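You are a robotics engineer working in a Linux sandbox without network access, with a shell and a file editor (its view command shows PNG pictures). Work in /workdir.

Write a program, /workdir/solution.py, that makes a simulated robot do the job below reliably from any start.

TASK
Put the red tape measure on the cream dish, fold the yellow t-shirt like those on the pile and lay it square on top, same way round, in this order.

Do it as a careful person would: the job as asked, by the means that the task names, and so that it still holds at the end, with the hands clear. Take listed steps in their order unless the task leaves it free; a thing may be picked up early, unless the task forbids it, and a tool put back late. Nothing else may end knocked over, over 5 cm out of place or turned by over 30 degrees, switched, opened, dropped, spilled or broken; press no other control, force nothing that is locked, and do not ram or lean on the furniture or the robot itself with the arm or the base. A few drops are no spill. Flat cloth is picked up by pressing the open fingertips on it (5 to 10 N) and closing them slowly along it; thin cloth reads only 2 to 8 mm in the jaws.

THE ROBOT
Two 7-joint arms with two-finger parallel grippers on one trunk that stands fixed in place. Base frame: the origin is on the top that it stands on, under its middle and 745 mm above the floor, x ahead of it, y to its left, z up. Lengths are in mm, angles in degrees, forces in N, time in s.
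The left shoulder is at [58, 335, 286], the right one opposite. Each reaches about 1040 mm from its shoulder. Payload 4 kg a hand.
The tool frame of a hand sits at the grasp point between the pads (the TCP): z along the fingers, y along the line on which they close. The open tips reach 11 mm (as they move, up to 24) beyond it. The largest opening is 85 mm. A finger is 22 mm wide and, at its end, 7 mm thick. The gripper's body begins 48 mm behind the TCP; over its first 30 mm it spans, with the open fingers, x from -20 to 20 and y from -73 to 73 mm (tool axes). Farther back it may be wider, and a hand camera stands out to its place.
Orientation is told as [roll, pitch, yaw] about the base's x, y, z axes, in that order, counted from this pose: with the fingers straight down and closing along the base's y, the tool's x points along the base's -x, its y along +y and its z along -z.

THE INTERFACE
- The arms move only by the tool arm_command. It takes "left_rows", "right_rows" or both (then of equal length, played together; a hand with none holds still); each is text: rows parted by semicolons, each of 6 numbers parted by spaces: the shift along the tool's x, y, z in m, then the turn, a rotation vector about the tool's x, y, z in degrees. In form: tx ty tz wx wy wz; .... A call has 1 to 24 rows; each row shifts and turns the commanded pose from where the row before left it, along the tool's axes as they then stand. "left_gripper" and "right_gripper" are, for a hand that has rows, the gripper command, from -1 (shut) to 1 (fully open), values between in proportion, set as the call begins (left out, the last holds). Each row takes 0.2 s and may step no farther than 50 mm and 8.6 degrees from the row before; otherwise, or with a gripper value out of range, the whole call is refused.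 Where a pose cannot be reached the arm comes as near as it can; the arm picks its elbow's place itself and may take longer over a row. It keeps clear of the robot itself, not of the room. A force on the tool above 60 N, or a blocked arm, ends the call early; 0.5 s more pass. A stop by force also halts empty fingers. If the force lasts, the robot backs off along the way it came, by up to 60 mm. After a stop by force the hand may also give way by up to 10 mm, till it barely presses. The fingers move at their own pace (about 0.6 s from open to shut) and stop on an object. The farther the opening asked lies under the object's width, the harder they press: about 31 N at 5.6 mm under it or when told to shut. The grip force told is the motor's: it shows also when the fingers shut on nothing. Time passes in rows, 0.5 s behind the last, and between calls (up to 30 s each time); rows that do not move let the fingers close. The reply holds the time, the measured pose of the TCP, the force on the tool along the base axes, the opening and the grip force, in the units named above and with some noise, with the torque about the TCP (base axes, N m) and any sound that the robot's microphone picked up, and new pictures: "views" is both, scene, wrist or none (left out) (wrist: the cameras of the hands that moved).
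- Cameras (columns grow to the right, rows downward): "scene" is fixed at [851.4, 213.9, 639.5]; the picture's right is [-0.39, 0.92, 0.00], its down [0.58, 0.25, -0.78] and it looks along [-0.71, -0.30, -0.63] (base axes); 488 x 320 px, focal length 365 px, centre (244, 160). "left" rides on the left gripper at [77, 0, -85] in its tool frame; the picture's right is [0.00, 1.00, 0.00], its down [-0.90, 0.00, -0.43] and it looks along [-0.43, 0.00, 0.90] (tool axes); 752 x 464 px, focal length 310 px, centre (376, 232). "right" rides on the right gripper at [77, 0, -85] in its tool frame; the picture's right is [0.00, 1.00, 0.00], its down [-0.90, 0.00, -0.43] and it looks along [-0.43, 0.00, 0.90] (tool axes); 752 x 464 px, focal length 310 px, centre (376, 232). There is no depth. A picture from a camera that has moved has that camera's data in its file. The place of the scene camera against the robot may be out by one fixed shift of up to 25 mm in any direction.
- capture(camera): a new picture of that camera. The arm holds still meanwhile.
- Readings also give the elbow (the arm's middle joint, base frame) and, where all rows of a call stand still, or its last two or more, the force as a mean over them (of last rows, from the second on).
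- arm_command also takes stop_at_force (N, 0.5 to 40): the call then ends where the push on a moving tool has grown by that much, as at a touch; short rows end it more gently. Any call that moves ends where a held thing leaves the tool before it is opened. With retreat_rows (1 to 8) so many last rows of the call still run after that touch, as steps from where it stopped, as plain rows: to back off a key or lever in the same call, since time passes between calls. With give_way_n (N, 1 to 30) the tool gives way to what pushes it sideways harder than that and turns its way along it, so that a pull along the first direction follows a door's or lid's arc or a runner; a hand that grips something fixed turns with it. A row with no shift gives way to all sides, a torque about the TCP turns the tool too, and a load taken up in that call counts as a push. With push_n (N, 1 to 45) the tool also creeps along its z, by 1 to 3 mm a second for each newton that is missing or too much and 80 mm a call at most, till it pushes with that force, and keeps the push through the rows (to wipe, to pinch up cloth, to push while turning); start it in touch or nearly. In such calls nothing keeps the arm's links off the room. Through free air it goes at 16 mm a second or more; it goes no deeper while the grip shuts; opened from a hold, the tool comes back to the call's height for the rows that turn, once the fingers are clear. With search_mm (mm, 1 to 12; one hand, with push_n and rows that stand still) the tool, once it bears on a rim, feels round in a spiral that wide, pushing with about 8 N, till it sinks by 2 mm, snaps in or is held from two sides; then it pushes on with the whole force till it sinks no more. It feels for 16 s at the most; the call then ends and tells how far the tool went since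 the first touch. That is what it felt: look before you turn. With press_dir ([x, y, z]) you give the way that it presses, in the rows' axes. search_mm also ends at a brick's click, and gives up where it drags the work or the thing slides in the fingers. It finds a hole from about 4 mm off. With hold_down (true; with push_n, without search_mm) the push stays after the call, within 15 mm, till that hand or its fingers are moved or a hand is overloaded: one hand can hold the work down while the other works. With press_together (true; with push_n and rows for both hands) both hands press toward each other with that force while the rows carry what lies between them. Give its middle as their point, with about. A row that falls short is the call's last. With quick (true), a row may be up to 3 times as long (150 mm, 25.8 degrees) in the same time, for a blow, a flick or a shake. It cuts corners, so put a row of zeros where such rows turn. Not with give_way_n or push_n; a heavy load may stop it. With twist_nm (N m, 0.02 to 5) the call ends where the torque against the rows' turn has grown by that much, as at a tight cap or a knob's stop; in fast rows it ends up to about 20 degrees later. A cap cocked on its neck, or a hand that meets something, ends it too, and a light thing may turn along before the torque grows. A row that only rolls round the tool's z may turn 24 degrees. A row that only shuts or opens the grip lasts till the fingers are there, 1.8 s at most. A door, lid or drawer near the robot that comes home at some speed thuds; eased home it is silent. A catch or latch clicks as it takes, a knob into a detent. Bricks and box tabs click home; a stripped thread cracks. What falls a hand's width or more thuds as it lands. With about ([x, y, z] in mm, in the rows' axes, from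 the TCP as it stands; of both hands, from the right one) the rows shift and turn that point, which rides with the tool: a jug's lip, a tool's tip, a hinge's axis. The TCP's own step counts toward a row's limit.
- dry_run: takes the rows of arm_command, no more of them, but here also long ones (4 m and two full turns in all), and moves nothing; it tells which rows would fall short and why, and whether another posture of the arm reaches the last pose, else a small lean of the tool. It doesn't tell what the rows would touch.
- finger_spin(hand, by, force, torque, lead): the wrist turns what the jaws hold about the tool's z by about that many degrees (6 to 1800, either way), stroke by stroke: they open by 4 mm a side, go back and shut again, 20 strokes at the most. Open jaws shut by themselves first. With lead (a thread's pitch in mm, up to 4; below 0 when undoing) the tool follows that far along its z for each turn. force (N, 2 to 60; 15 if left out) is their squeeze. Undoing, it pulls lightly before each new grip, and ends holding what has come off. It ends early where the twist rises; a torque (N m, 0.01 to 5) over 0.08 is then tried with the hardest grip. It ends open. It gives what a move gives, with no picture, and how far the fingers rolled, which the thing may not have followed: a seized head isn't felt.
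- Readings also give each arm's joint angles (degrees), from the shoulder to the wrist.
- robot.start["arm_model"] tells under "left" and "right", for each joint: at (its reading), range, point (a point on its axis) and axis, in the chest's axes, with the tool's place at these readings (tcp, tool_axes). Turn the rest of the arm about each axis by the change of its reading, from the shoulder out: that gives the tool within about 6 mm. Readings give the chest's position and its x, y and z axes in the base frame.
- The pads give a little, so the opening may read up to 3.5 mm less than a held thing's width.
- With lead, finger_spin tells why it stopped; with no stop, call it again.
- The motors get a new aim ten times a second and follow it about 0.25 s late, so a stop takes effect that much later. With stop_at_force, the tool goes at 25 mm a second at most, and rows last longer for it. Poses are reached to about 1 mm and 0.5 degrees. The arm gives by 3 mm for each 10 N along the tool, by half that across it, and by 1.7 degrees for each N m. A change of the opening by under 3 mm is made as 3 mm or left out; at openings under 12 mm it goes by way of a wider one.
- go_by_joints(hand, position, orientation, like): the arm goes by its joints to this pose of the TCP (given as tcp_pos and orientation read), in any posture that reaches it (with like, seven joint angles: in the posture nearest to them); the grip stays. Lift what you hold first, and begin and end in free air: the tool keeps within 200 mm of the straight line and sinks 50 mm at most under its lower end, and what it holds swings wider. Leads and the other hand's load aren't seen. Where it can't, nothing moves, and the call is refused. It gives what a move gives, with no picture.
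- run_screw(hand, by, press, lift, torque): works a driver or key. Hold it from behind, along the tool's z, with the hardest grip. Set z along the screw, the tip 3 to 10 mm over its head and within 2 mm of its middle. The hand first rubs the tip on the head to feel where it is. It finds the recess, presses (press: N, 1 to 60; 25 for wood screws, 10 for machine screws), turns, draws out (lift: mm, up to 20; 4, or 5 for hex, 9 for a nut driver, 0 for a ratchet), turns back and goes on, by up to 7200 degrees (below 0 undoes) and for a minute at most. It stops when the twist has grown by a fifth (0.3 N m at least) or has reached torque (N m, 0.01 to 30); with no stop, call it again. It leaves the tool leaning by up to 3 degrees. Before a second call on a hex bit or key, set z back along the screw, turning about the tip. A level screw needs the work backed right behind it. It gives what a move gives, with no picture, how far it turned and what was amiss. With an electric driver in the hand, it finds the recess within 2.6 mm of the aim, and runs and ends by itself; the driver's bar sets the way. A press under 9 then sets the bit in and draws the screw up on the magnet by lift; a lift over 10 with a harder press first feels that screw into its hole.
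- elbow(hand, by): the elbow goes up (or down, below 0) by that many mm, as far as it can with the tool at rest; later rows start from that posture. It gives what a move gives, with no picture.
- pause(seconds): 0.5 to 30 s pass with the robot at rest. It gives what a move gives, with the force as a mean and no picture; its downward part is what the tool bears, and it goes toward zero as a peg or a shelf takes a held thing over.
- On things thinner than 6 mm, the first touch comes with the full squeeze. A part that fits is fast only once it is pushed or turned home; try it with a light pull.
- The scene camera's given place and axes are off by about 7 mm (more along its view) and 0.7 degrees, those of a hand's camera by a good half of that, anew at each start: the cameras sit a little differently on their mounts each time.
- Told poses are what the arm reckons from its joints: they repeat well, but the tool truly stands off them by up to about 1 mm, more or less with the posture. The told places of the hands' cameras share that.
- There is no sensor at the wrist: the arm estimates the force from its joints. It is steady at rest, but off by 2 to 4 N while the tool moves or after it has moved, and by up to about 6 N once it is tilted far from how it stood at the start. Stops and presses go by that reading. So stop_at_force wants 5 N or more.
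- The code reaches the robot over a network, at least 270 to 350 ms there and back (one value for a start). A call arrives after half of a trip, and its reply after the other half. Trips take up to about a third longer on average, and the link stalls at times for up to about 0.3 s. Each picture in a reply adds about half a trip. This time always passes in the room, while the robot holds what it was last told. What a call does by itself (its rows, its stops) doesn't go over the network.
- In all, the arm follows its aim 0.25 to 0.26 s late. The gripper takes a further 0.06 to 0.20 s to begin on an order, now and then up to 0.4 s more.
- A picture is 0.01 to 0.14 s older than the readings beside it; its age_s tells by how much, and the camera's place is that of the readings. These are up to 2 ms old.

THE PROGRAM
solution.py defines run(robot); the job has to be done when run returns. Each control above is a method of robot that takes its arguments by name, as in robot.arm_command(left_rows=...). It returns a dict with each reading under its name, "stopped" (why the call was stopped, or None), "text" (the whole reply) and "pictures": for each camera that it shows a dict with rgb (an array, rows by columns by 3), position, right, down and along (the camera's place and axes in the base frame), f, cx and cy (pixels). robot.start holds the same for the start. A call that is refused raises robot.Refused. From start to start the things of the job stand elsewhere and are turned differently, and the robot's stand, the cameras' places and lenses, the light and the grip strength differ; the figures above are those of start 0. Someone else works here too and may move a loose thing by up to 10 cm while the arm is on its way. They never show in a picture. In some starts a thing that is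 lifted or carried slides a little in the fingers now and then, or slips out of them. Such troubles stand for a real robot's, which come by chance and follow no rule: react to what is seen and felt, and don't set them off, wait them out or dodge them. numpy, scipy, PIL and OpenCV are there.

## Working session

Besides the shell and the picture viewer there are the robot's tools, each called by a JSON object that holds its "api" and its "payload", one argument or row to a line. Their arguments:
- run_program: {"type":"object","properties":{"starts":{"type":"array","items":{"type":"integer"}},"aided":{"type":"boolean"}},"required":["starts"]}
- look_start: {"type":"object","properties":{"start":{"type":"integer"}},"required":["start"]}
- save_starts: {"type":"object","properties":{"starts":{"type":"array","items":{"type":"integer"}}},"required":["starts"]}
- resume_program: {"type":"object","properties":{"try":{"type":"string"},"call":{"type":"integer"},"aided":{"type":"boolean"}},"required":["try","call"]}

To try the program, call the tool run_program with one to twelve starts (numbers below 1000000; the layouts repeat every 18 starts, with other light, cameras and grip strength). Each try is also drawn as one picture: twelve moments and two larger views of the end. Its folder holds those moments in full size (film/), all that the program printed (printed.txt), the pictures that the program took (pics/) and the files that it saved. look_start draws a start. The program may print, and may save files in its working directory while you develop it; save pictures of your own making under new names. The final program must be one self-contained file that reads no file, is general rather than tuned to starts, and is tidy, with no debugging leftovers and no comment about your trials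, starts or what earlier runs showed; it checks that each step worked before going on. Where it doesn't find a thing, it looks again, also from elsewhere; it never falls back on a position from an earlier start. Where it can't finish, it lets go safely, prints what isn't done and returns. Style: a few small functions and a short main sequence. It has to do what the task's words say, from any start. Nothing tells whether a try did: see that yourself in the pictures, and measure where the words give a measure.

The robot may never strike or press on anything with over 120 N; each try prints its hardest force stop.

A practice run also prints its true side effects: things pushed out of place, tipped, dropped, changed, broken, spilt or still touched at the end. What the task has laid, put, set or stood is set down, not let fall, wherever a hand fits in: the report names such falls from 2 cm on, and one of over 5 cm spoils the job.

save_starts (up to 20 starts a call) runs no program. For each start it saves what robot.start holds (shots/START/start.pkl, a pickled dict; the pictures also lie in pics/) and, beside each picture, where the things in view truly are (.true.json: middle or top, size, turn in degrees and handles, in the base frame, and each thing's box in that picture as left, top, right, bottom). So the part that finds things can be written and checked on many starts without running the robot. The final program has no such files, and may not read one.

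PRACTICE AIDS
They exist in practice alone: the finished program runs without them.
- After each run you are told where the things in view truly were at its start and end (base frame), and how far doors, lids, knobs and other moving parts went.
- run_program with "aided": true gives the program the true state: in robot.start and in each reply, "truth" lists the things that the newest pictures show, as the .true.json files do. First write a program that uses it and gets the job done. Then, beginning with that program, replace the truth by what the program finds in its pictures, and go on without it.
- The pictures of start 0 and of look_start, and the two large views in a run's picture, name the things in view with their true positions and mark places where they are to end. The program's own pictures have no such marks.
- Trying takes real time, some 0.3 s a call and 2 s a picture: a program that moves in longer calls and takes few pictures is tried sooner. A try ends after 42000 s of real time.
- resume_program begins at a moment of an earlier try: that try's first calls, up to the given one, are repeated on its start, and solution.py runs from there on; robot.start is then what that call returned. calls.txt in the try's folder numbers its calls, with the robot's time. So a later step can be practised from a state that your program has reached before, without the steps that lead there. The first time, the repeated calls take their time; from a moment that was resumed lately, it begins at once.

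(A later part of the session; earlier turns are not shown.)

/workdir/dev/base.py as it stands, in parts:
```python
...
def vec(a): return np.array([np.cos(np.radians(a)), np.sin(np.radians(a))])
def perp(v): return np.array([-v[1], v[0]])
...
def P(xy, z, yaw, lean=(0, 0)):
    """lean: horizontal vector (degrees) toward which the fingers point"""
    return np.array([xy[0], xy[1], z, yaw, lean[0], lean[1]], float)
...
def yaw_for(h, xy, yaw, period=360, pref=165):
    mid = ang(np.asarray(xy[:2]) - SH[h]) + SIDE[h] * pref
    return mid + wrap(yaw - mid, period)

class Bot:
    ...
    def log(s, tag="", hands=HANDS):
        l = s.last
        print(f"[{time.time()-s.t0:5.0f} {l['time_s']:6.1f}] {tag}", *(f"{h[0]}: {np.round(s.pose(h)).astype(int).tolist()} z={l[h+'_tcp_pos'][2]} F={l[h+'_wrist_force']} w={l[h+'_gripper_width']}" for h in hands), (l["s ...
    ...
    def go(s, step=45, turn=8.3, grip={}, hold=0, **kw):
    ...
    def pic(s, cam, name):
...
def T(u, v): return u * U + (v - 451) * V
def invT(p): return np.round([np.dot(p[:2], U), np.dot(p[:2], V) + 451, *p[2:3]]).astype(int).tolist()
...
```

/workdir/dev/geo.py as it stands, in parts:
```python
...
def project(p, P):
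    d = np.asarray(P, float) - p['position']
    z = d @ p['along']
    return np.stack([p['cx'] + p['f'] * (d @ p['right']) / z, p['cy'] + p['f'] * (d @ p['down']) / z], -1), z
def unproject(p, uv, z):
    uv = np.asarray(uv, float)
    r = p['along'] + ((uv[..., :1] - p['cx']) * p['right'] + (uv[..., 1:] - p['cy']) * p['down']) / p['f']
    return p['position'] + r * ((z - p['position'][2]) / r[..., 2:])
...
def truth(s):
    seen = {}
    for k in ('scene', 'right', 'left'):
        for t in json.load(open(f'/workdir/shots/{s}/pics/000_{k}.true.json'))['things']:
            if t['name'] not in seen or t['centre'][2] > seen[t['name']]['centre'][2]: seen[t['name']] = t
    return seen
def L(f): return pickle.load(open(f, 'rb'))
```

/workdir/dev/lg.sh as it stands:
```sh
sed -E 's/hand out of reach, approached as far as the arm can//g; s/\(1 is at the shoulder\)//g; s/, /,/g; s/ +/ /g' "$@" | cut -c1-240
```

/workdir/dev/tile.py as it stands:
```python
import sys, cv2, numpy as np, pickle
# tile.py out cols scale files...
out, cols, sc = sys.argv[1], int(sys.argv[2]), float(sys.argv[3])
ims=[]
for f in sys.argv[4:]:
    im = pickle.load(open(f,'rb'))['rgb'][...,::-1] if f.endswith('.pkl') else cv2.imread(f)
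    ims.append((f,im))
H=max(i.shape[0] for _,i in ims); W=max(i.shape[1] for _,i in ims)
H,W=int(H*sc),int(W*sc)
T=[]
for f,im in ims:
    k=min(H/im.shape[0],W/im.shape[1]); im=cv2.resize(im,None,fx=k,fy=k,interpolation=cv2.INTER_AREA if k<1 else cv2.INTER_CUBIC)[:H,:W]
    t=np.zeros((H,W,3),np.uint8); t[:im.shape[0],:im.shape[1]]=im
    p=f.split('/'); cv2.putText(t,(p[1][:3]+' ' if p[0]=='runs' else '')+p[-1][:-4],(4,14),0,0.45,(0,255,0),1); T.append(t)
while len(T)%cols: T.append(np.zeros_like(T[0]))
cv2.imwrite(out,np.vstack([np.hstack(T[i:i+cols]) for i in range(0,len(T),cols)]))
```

View /workdir/dev/v.png

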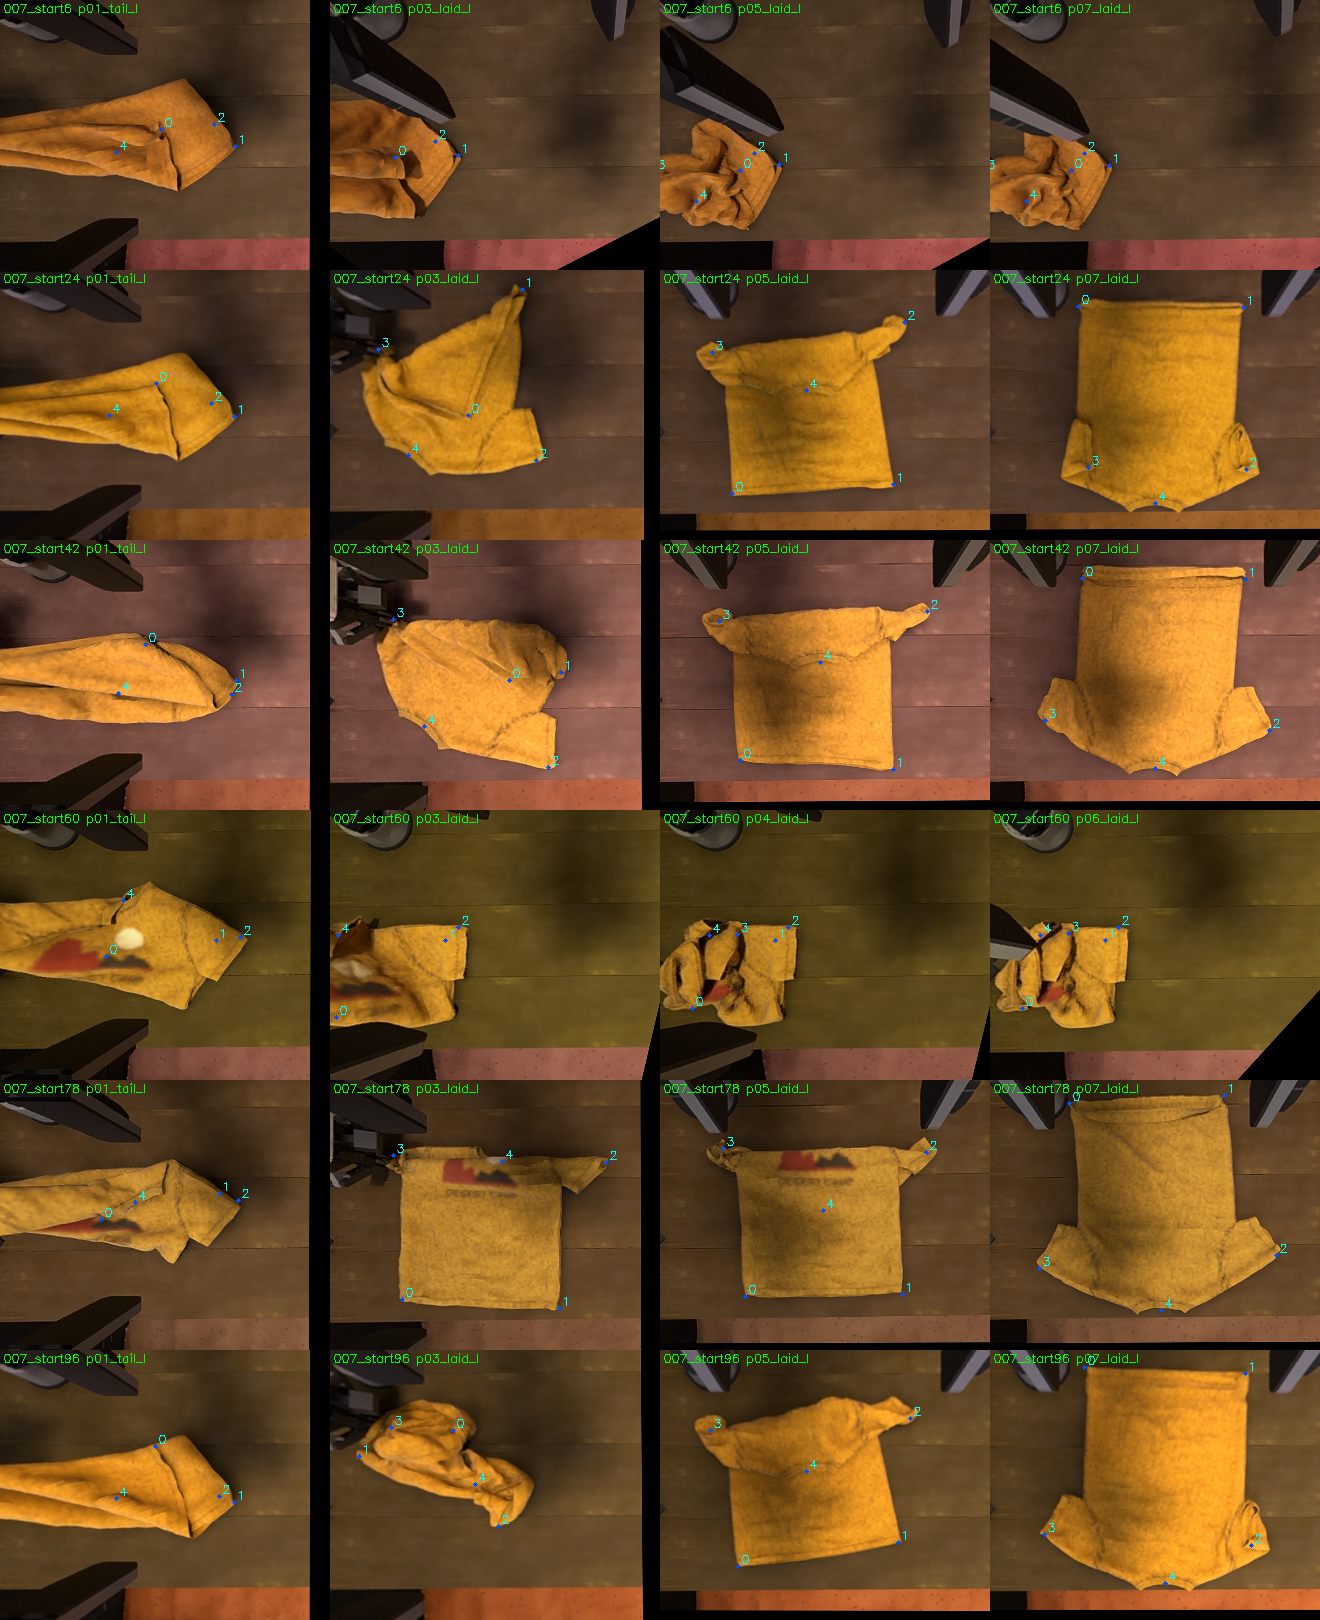

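View /workdir/start0/pics/000_scene.png

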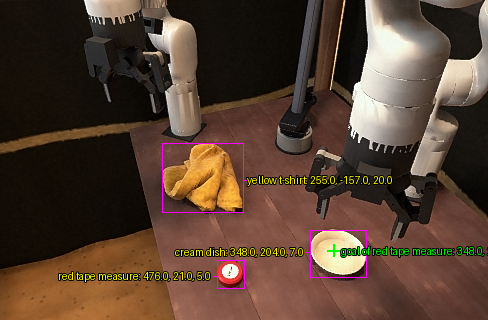

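```bash
cd /workdir && python3 dev/tile.py dev/v.png 4 0.52 $(for s in 0 1 3 4 5 7 10 11 13 17; do ls runs/008_start$s/p09*.pkl runs/008_start$s/p10*.pkl; done); python3 -c "
import sys; sys.path.insert(0,'dev')
from geo import *
p=L('runs/007_start78/p07_laid_l.pkl')
for k,v in p['truth'].items(): print(v)
"; tail -2 runs/007_start78/calls.txt
```

```text
{'name': 'red tape measure', 'centre': [390.0, 440.0, 12.0], 'size': [59.0, 52.0, 20.0], 'yaw': -96.0, 'tilt': 0, 'foot_top_z': [2.0, 22.0]}
{'name': 'cream dish', 'centre': [391.0, 440.0, 8.0], 'size': [112.0, 109.0, 23.0], 'yaw': 99.0, 'tilt': 0, 'foot_top_z': [-3.0, 20.0]}
{'name': 'yellow t-shirt', 'centre': [329.0, -29.0, 0.0], 'corners': [[574.0, 47.0, 6.0], [285.0, 226.0, 9.0], [66.0, 17.0, 4.0], [218.0, -265.0, 1.0]], 'top_z': 17.0, 'own_corners': [[69.0, 19.0, 13.0], [290.0, 221.0, 16.0], [568.0, 55.0, 6.0], [227.0, -265.0, 7.0]], 'lies_open': 0.96, 'neck': [463.0, -175.0, -2.0]}
{'name': 'shallow palm tray', 'centre': [528.0, 661.0, 19.0], 'size': [260.0, 150.0, 45.0], 'yaw': 37.0, 'tilt': 0, 'foot_top_z': [-3.0, 42.0]}
{'name': 'folded yellow t-shirt', 'centre': [732.0, 282.0, 45.0], 'corners': [[774.0, 405.0, 51.0], [608.0, 318.0, 52.0], [724.0, 149.0, 46.0], [848.0, 214.0, 44.0]], 'top_z': 56.0}
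49 136.3 s arm_command
50 136.7 s capture
```

View /workdir/dev/v.png

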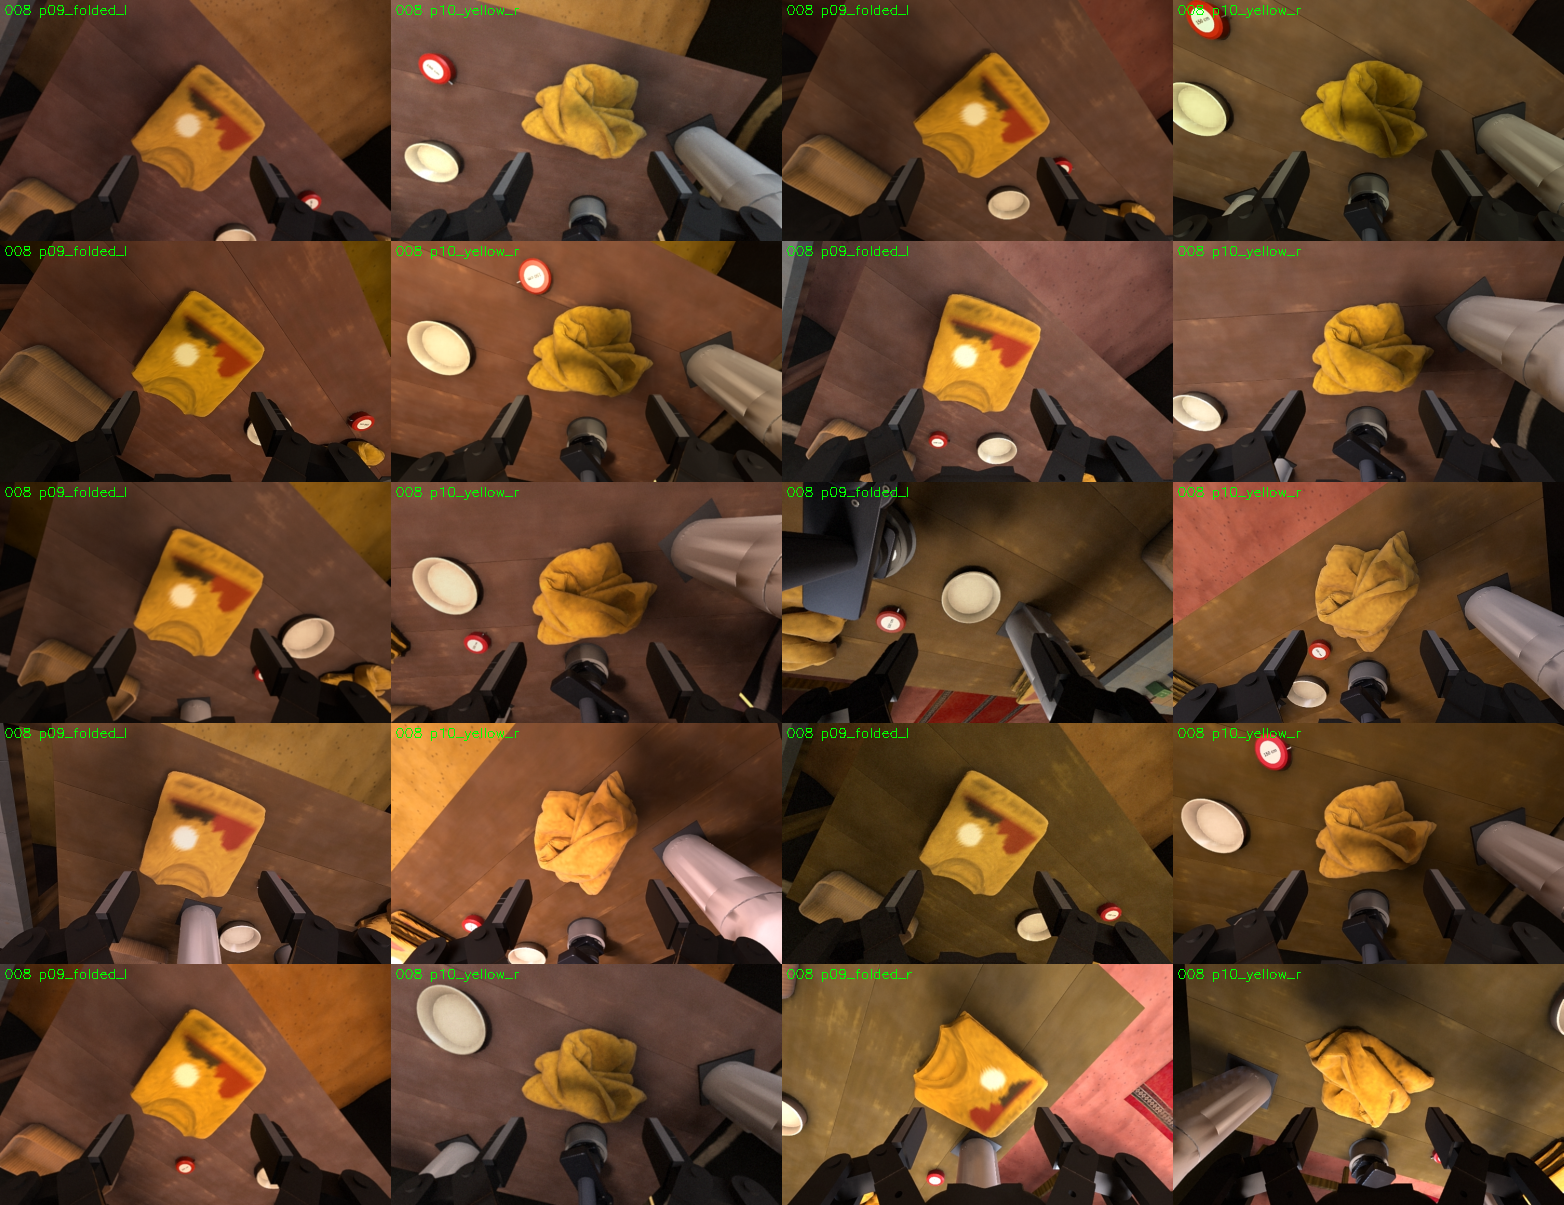

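```bash
cd /workdir && cat >> dev/base.py <<'EOF'
from geo import project, unproject, L
def outline(p, z, near):
    im = cv2.GaussianBlur(p['rgb'].astype(np.float32), (0, 0), 1); Y = np.minimum(im[..., 0], im[..., 1]) - im[..., 2]
    u, v = project(p, [*near[:2], z])[0].astype(int)
    m = (Y > .5 * np.percentile(Y[max(0, v - 40):v + 40, u - 40:u + 40], 80)).astype(np.uint8)
    cs = cv2.findContours(m, cv2.RETR_EXTERNAL, cv2.CHAIN_APPROX_NONE)[0]
    c = max(cs, key=lambda c: cv2.pointPolygonTest(c, (int(u), int(v)), True))
    return unproject(p, c[:, 0] + .5, z)[:, :2]
def rim(o, a, d):
    """last outline point along the ray from a in direction d"""
    k = np.abs((o - a) @ perp(d)) < 3
    return a + d * ((o[k] - a) @ d).max()
EOF
cat > solution.py <<'EOF'
import sys; sys.path.insert(0, '/workdir/dev')
from base import *
def run(robot):
    sys.stdout = open("log.txt", "a", buffering=1); b = Bot(robot); tz = -3
    b.truth.update(L('/workdir/runs/007_start78/p07_laid_l.pkl')['truth'])
    d = vec(43)
    for v, w, bite, sweep in ((385, 30, 14, 0), (265, 30, 22, 0), (325, 22, 14, 1), (385, 36, 28, 1)):
        a = T(330, v); yaw = yaw_for('left', a, 133, 180)
        b.go(left=P(a + 50 * d, 130, yaw), grip={'left': 85})
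        e = rim(outline(b.pic('left', 'before'), tz + 3, a), a, d); print('edge', invT(e))
        c = e + (w / 2 - bite) * d
        b.go(left=P(c, tz + 29, yaw), grip={'left': w})
        b.go(left=b.cmd['left'], hold=2, push_n=6)
        b.pic('left', 'down')
        b.go(grip={'left': 0}, hold=3, push_n=6)
        b.pic('left', 'shut')
        b.go(left=P(c - 12 * d, tz + 50, yaw))
        b.pic('left', 'up')
        b.go(left=P(e - bite * d, tz + 32, yaw))
        b.go(grip={'left': 25}, hold=1)
        b.pic('left', 'open')
        b.go(left=P(c, 70, yaw), grip={'left': 25})
        b.go(grip={'left': 85}, hold=1)
        b.pic('left', 'after')
EOF
```

```text
(no output)
```

{"api": "resume_program", "payload": {
  "try": "007_start78",
  "call": 50,
  "aided": true
}}

```text
start 78: the program ran to its end; ended at 221 s after 60 calls; force stops 0; side effects: none; picture: runs/009_start78/film.png
truly, at the start (base frame, mm): red tape measure middle [431.0, 170.0, 7.0], turned -95.0 degrees; cream dish middle [391.0, 440.0, 8.0], turned 99.0 degrees; yellow t-shirt middle [258.0, -141.0, 22.0], its own corners (two of the hem, then the upper outer ends) [[256.0, -123.0, -2.0], [221.0, -179.0, -2.0], [199.0, -215.0, 2.0], [293.0, -49.0, -2.0]], the middle of its top edge [156.0, -195.0, -2.0], 24% lying open; shallow palm tray middle [528.0, 661.0, 19.0], turned 37.0 degrees
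truly, at the end (base frame, mm): red tape measure middle [390.0, 440.0, 12.0], turned -96.0 degrees; cream dish middle [391.0, 440.0, 8.0], turned 99.0 degrees; yellow t-shirt middle [334.0, -19.0, 0.0], its own corners (two of the hem, then the upper outer ends) [[72.0, 41.0, 11.0], [312.0, 242.0, 7.0], [569.0, 66.0, 6.0], [229.0, -258.0, 7.0]], the middle of its top edge [465.0, -165.0, -2.0], 96% lying open; folded yellow t-shirt middle [727.0, 280.0, 6.0]; folded yellow t-shirt middle [732.0, 282.0, 45.0]; folded yellow t-shirt middle [730.0, 288.0, 26.0]
```

```bash
cd /workdir; bash dev/lg.sh runs/009_start78/log.txt | grep -v "pic.*\(down\|up\|open\)" | cut -c1-130 | head -30; cat > dev/crop.py <<'EOF'
import sys, cv2, numpy as np, pickle
# crop.py cols scale x0,x1,y0,y1 files
cols, sc, (x0,x1,y0,y1) = int(sys.argv[1]), float(sys.argv[2]), eval(sys.argv[3]); T=[]
for f in sys.argv[4:]:
    im = pickle.load(open(f,'rb'))['rgb'][...,::-1] if f.endswith('.pkl') else cv2.imread(f)
    im = cv2.resize(cv2.resize(im,(752,464))[y0:y1,x0:x1],None,fx=sc,fy=sc,interpolation=cv2.INTER_AREA if sc<1 else cv2.INTER_CUBIC)
    p=f.split('/'); cv2.putText(im,p[1].split('start')[-1]+' '+p[-1][:-4],(3,12),0,0.4,(0,255,0),1); T.append(im)
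while len(T)%cols: T.append(T[0]*0)
cv2.imwrite('/workdir/dev/v.png',np.vstack([np.hstack(T[i:i+cols]) for i in range(0,len(T),cols)]))
EOF
python3 dev/crop.py 6 0.9 226,526,170,464 runs/009_start78/p*.pkl
```

```text
[ 2 140.3] go l: [334,196,131,133,0,0] z=130.9 F=[-0.7,3.5,2.3] w=85.3 
 pic 1 before [[69,19,13],[290,221,16],[568,55,6],[227,-265,7],[463,-175,-2]] 0.96 17.0
edge [372,387]
[ 5 142.3] go l: [329,192,27,133,0,0] z=26.7 F=[-0.7,2.1,0.9] w=29.7 
[ 11 143.8] go l: [329,192,23,133,0,0] z=22.7 F=[-1.9,0.9,1.2] w=29.7 
[ 28 146.6] go l: [329,191,23,133,0,0] z=22.6 F=[-3.4,2.0,7.2] w=1.9 
 pic 3 shut [[68,21,13],[299,226,20],[570,55,6],[227,-264,7],[464,-174,-2]] 0.97 21.0
[ 38 148.2] go l: [318,184,45,133,0,0] z=45.0 F=[-1.4,1.0,0.2] w=1.9 
[ 49 149.8] go l: [316,181,27,133,0,0] z=27.2 F=[-3.2,1.5,0.4] w=1.9 
[ 58 151.5] go l: [316,181,27,133,0,0] z=27.3 F=[-3.2,1.8,0.5] w=25.1 
[ 66 153.8] go l: [326,192,68,133,0,0] z=68.1 F=[-0.5,1.9,-1.7] w=25.1 
[ 67 155.7] go l: [326,192,67,133,0,0] z=67.1 F=[-1.3,2.5,0.4] w=84.8 
 pic 6 after [[64,22,10],[291,236,11],[570,56,6],[227,-264,7],[464,-173,-2]] 0.96 18.0
[ 69 157.7] go l: [407,104,128,133,0,0] z=127.9 F=[-0.8,1.0,-0.9] w=84.8 
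 pic 7 before [[64,22,10],[291,236,11],[570,56,6],[227,-264,7],[464,-173,-2]] 0.96 18.0
edge [383,268]
[ 76 160.4] go l: [405,102,25,133,0,0] z=25.0 F=[-1.4,2.6,0.7] w=30.5 
[ 82 161.9] go l: [406,102,22,133,0,0] z=21.9 F=[-2.3,2.2,5.5] w=30.5 
[ 133 168.9] go l: [405,101,22,133,0,-1] z=22.4 F=[-2.2,1.6,5.7] w=3.5 
 pic 9 shut [[71,28,11],[301,239,11],[571,60,6],[230,-260,7],[464,-167,-2]] 0.94 18.0
[ 146 170.7] go l: [398,94,44,133,0,0] z=43.8 F=[-2.6,2.5,0.6] w=3.2 
[ 157 172.3] go l: [395,92,26,133,0,0] z=25.7 F=[-1.0,3.4,0.9] w=3.2 
[ 165 173.7] go l: [395,92,26,133,0,0] z=26.0 F=[-0.9,3.6,0.7] w=25.1 
[ 173 175.4] go l: [406,102,67,133,0,0] z=66.7 F=[0.6,1.4,-0.6] w=25.1 
[ 175 177.2] go l: [406,102,67,133,0,0] z=66.7 F=[0.4,1.5,-0.2] w=85.3 
 pic 12 after [[71,28,11],[301,239,11],[564,68,6],[230,-260,7],[465,-165,-2]] 0.95 19.0
[ 177 179.8] go l: [371,150,126,133,0,0] z=126.1 F=[-0.9,0.7,1.9] w=85.3 
 pic 13 before [[71,28,11],[301,239,11],[564,68,6],[230,-260,7],[465,-165,-2]] 0.95 19.0
edge [362,327]
[ 181 181.8] go l: [355,136,23,133,0,0] z=22.8 F=[0.1,4.2,3.7] w=22.4 
```

View /workdir/dev/v.png

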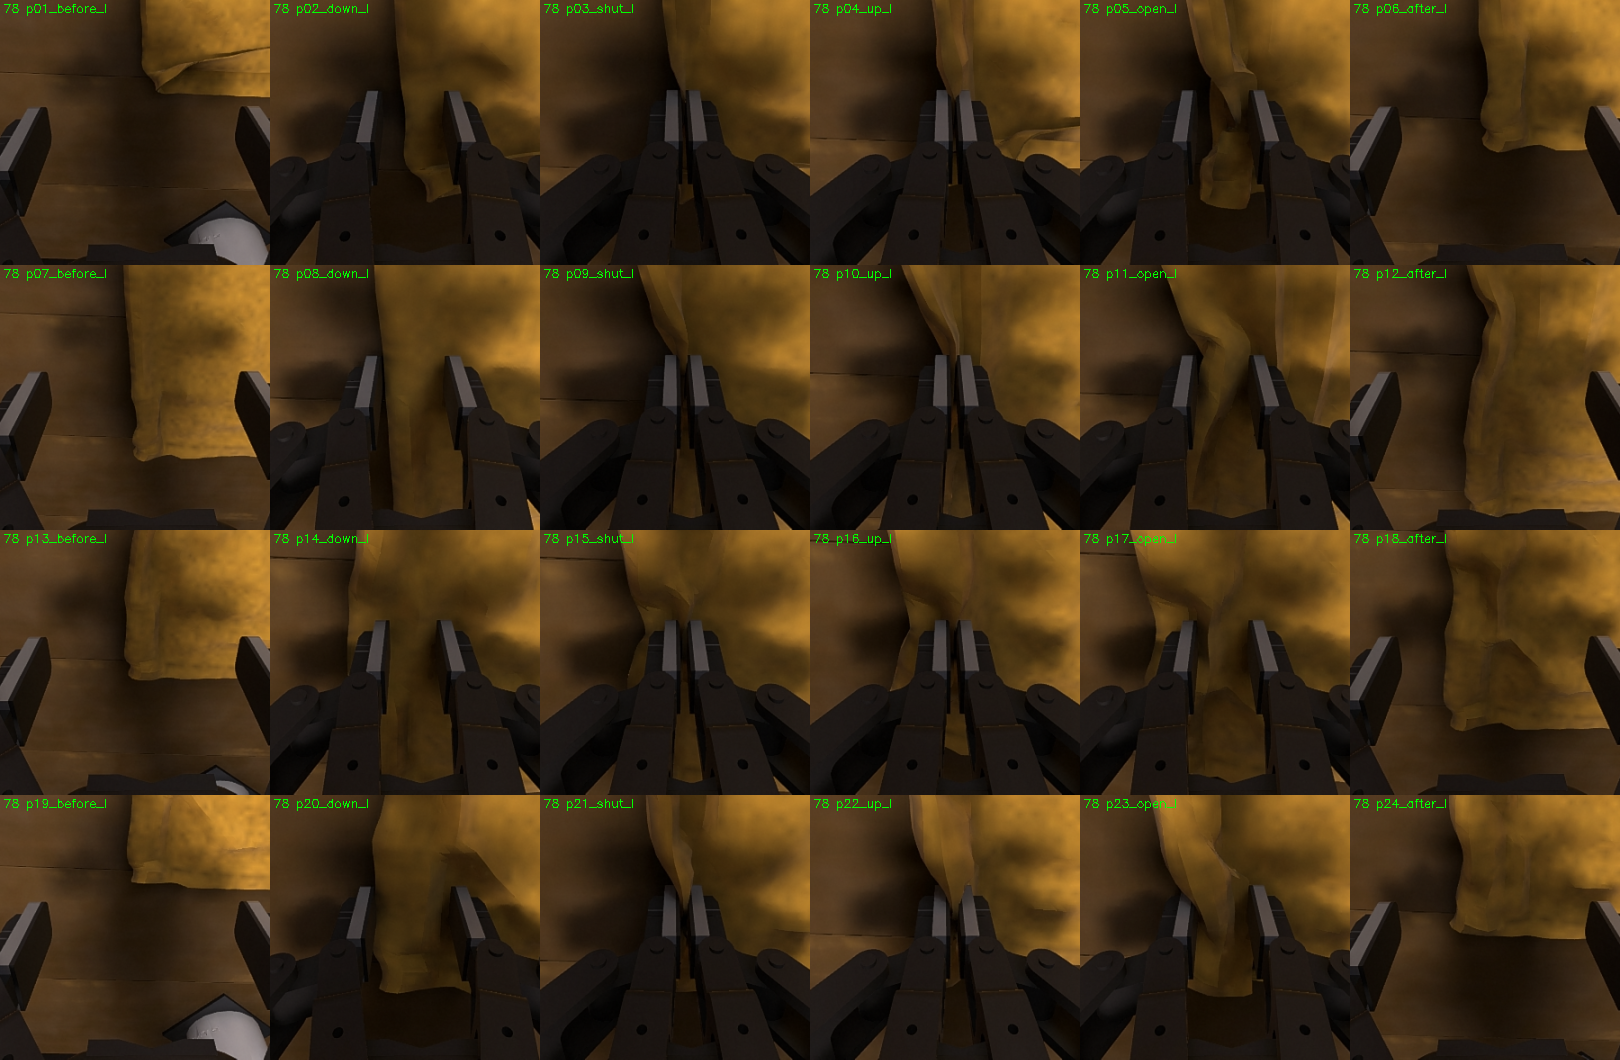

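```bash
cd /workdir
cat >> dev/base.py <<'EOF'

from scipy.spatial import cKDTree
def disc(r): return cv2.getStructuringElement(cv2.MORPH_ELLIPSE, (2 * r + 1, 2 * r + 1))
def outline(p, z, near, on_table=lambda X: X @ V + 451 > 0):
    rgb = cv2.GaussianBlur(p['rgb'].astype(np.float32), (0, 0), 1.0) + 3
    r, g, bl = rgb.transpose(2, 0, 1); Y = np.minimum(r, g) - bl
    X = unproject(p, np.dstack(np.meshgrid(np.arange(Y.shape[1]), np.arange(Y.shape[0]))) + .5, z)[..., :2]
    ok = on_table(X); close = ok & (np.linalg.norm(X - near[:2], axis=2) < 200)
    sat = Y / g
    level = np.percentile((Y * (sat > .35))[close], 93)
    sure = cv2.erode(((Y > .66 * level) & (sat > .35) & ok).astype(np.uint8), disc(2))
    ref = np.median(sat[(sure > 0) & close])
    far = cv2.distanceTransform(1 - sure, cv2.DIST_L2, 3) > 35
    off = cv2.erode((far | (sat < .7 * ref) | ~ok).astype(np.uint8), disc(1))
    m = cv2.watershed(np.clip(np.log(rgb / 8) * 70, 0, 255).astype(np.uint8), (sure + 2 * off).astype(np.int32)) == 1
    m = cv2.morphologyEx(m.astype(np.uint8), cv2.MORPH_OPEN, disc(2))
    cs = [unproject(p, c[:, 0] + .5, z)[:, :2].astype(np.float32) for c in cv2.findContours(m, cv2.RETR_EXTERNAL, cv2.CHAIN_APPROX_NONE)[0]]
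    cs = [c for c in cs if cv2.contourArea(c) > 5000]
    return max(cs, key=lambda c: cv2.pointPolygonTest(c, tuple(map(float, near[:2])), True)).astype(float)
def resample(c, step=3):
    c = np.vstack([c, c[:1]]); s = np.r_[0, np.cumsum(np.linalg.norm(np.diff(c, axis=0), axis=1))]
    t = np.arange(0, s[-1], step)
    return np.stack([np.interp(t, s, c[:, i]) for i in range(2)], 1)
HALF = np.array([(0, 12), (50, 0), (62, 15), (128, 45), (243, 112), (197, 183), (158, 173), (157, 425)], float)
SHIRT = np.vstack([HALF, HALF[:0:-1] * [-1, 1]])
def place(fr, pts): return fr[:2] + np.asarray(pts, float) @ np.array([vec(fr[2] - 90), vec(fr[2])])
def local(fr, pts): return (np.asarray(pts)[..., :2] - fr[:2]) @ np.array([vec(fr[2] - 90), vec(fr[2])]).T
def fit(o, shape, angles):
    o = resample(o); m = resample(shape, 2); tree = cKDTree(m); best = None
    for a in angles:
        fr = np.array([0, 0, a], float); fr[:2] = o.mean(0) - place(fr, m.mean(0))
        for s in np.geomspace(40, 5, 40):
            l = local(fr, o); d, i = tree.query(l); w = 1 / (1 + (d / s) ** 2) ** 2; w /= w.sum()
            ca, cb = w @ m[i], w @ o; H = (m[i] - ca).T @ ((o - cb) * w[:, None])
            fr[2] = 90 + np.degrees(np.arctan2(H[0, 1] - H[1, 0], H[0, 0] + H[1, 1])); fr[:2] += cb - place(fr, ca)
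        sc = (d < 10).mean()
        if best is None or sc > best[1]: best = fr, sc
    return best
EOF
cat > dev/t1.py <<'EOF'
import sys, glob; sys.path.insert(0,'/workdir/dev')
from base import *
I=[]
for f in sorted(glob.glob('/workdir/runs/007*/p07*l.pkl'))+sorted(glob.glob('/workdir/runs/007*/p05*l.pkl'))[:2]+sorted(glob.glob('/workdir/runs/007_start60/p01*l.pkl'))+sorted(glob.glob('/workdir/runs/009*/p*before*.pkl'))[2:]+[glob.glob(f'/workdir/runs/008_start{s}/p10*')[0] for s in (1,11,17)]:
    p=L(f); c=np.array(p['truth']['yellow t-shirt']['centre'][:2]); z=p['truth']['cream dish']['foot_top_z'][0]+3
    t=time.time(); o=outline(p,z,c,*([lambda X:np.linalg.norm(X-c,axis=2)<170] if '008' in f else [])); im=p['rgb'][...,::-1].copy()
    dr=lambda o,col: cv2.polylines(im,[project(p,np.c_[o,np.full(len(o),z)])[0].astype(np.int32)],True,col,1)
    dr(o,(255,0,0))
    if 'p07_laid' in f:
        fr,sc=fit(o,SHIRT,[130]); print(f,invT(fr[:2]),fr[2],sc,time.time()-t); dr(place(fr,SHIRT),(0,255,0))
    I.append(cv2.resize(im[:400,100:650],None,fx=.75,fy=.75,interpolation=cv2.INTER_AREA))
cv2.imwrite('/workdir/dev/v.png',np.vstack([np.hstack(I[i:i+4]) for i in range(0,12,4)]))
EOF
python3 dev/t1.py
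```

```text
/workdir/runs/007_start24/p07_laid_l.pkl [224, -8] 127.72628143045927 0.48976377952755906 0.07168841361999512
/workdir/runs/007_start42/p07_laid_l.pkl [218, 8] 126.42013231909294 0.5553869499241275 0.05115199089050293
/workdir/runs/007_start6/p07_laid_l.pkl [24, -125] 128.53710566872735 0.19801980198019803 0.04482388496398926
/workdir/runs/007_start78/p07_laid_l.pkl [243, 12] 133.717584603953 0.6593567251461988 0.050127267837524414
/workdir/runs/007_start96/p07_laid_l.pkl [244, -2] 128.51470890546773 0.47717231222385864 0.05150103569030762
```

View /workdir/dev/v.png

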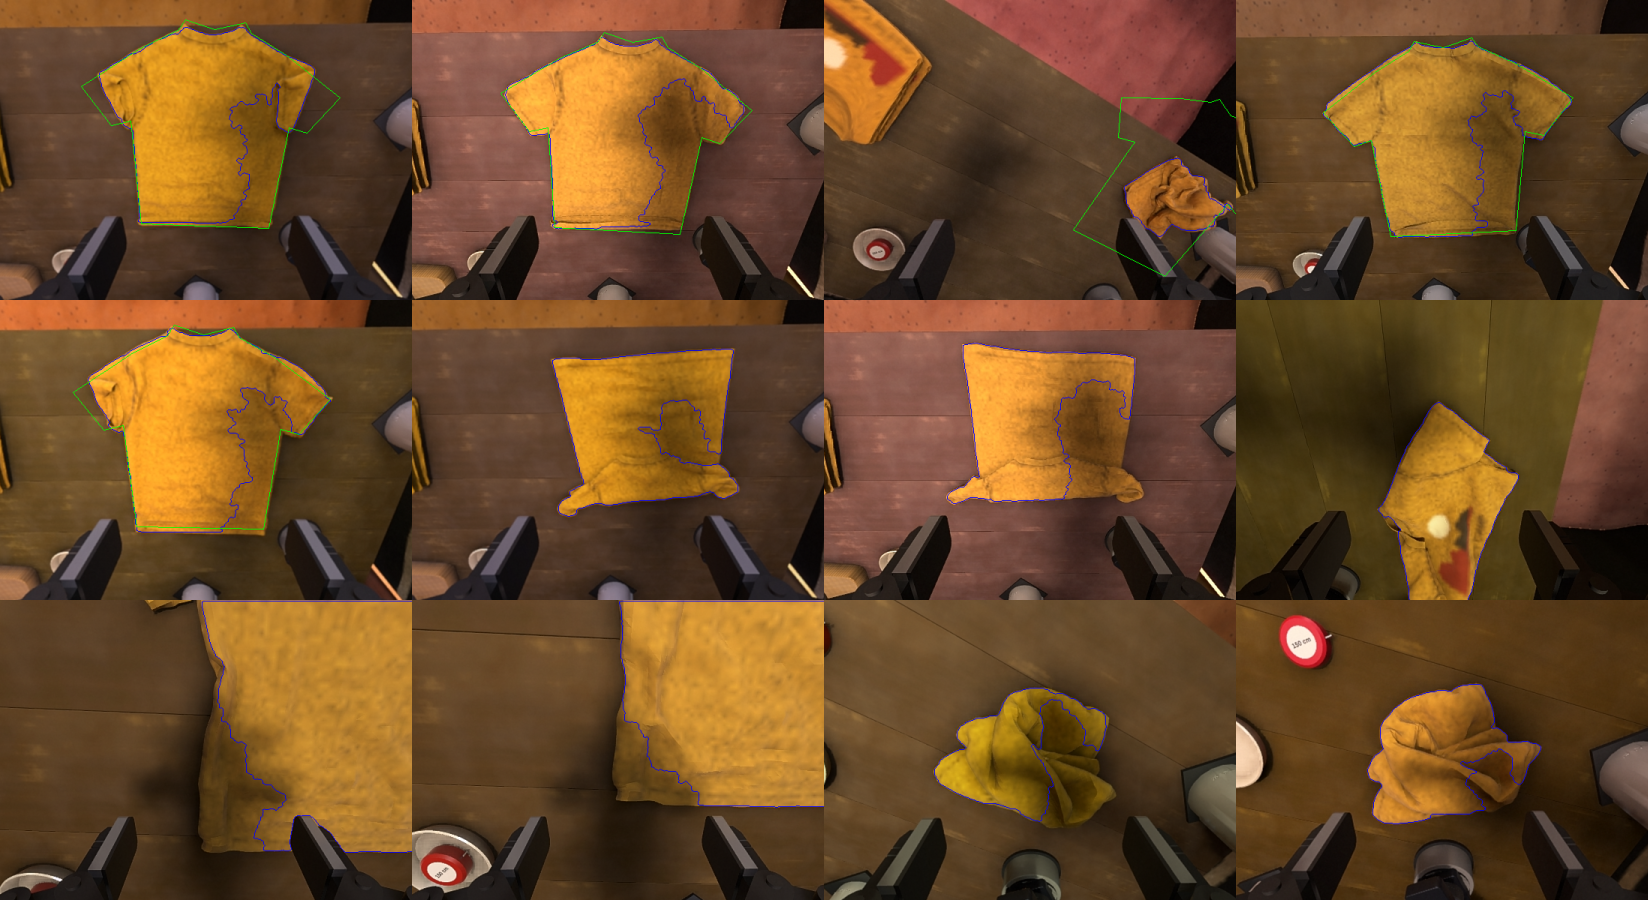

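```bash
cd /workdir && cat > dev/t2.py <<'EOF'
import sys, glob; sys.path.insert(0,'/workdir/dev')
from base import *
from scipy.fft import dctn, idctn
R=[]
for f in ['007_start60/p01','007_start42/p05','008_start11/p09','008_start11/p10','008_start1/p10','009_start78/p13','008_start7/p10']:
    p=L(glob.glob('/workdir/runs/'+f+'*')[0]); rgb=p['rgb'][:400,100:650]
    l=np.log(cv2.GaussianBlur(rgb.astype(np.float32),(0,0),1.5)+2)
    gb=l[...,1]-l[...,2]; rg=l[...,0]-l[...,1]
    f=l[...,1]+gb
    gx=np.diff(f,axis=1,append=f[:,-1:]); gy=np.diff(f,axis=0,append=f[-1:]); k=cv2.dilate((np.hypot(gx,gy)>.06).astype(np.uint8),disc(1))
    div=np.diff(gx*k,axis=1,prepend=0)+np.diff(gy*k,axis=0,prepend=0); h,w=f.shape
    den=2*np.cos(np.pi*np.arange(h)/h)[:,None]+2*np.cos(np.pi*np.arange(w)/w)-4-1e-9
    a=idctn(dctn(div)/den); a-=np.median(a)
    cm=lambda x,a,b: cv2.applyColorMap(np.clip((x-a)/(b-a)*255,0,255).astype(np.uint8),cv2.COLORMAP_TURBO)
    R.append(cv2.resize(np.hstack([rgb[...,::-1],cm(gb,0,2),cm(rg,0,.8),cm(f-np.median(f),-.5,2),cm(a,-.5,2)]),None,fx=.5,fy=.5,interpolation=cv2.INTER_AREA))
cv2.imwrite('/workdir/dev/v.png',np.vstack(R))
EOF
python3 dev/t2.py
```

```text
(no output)
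```

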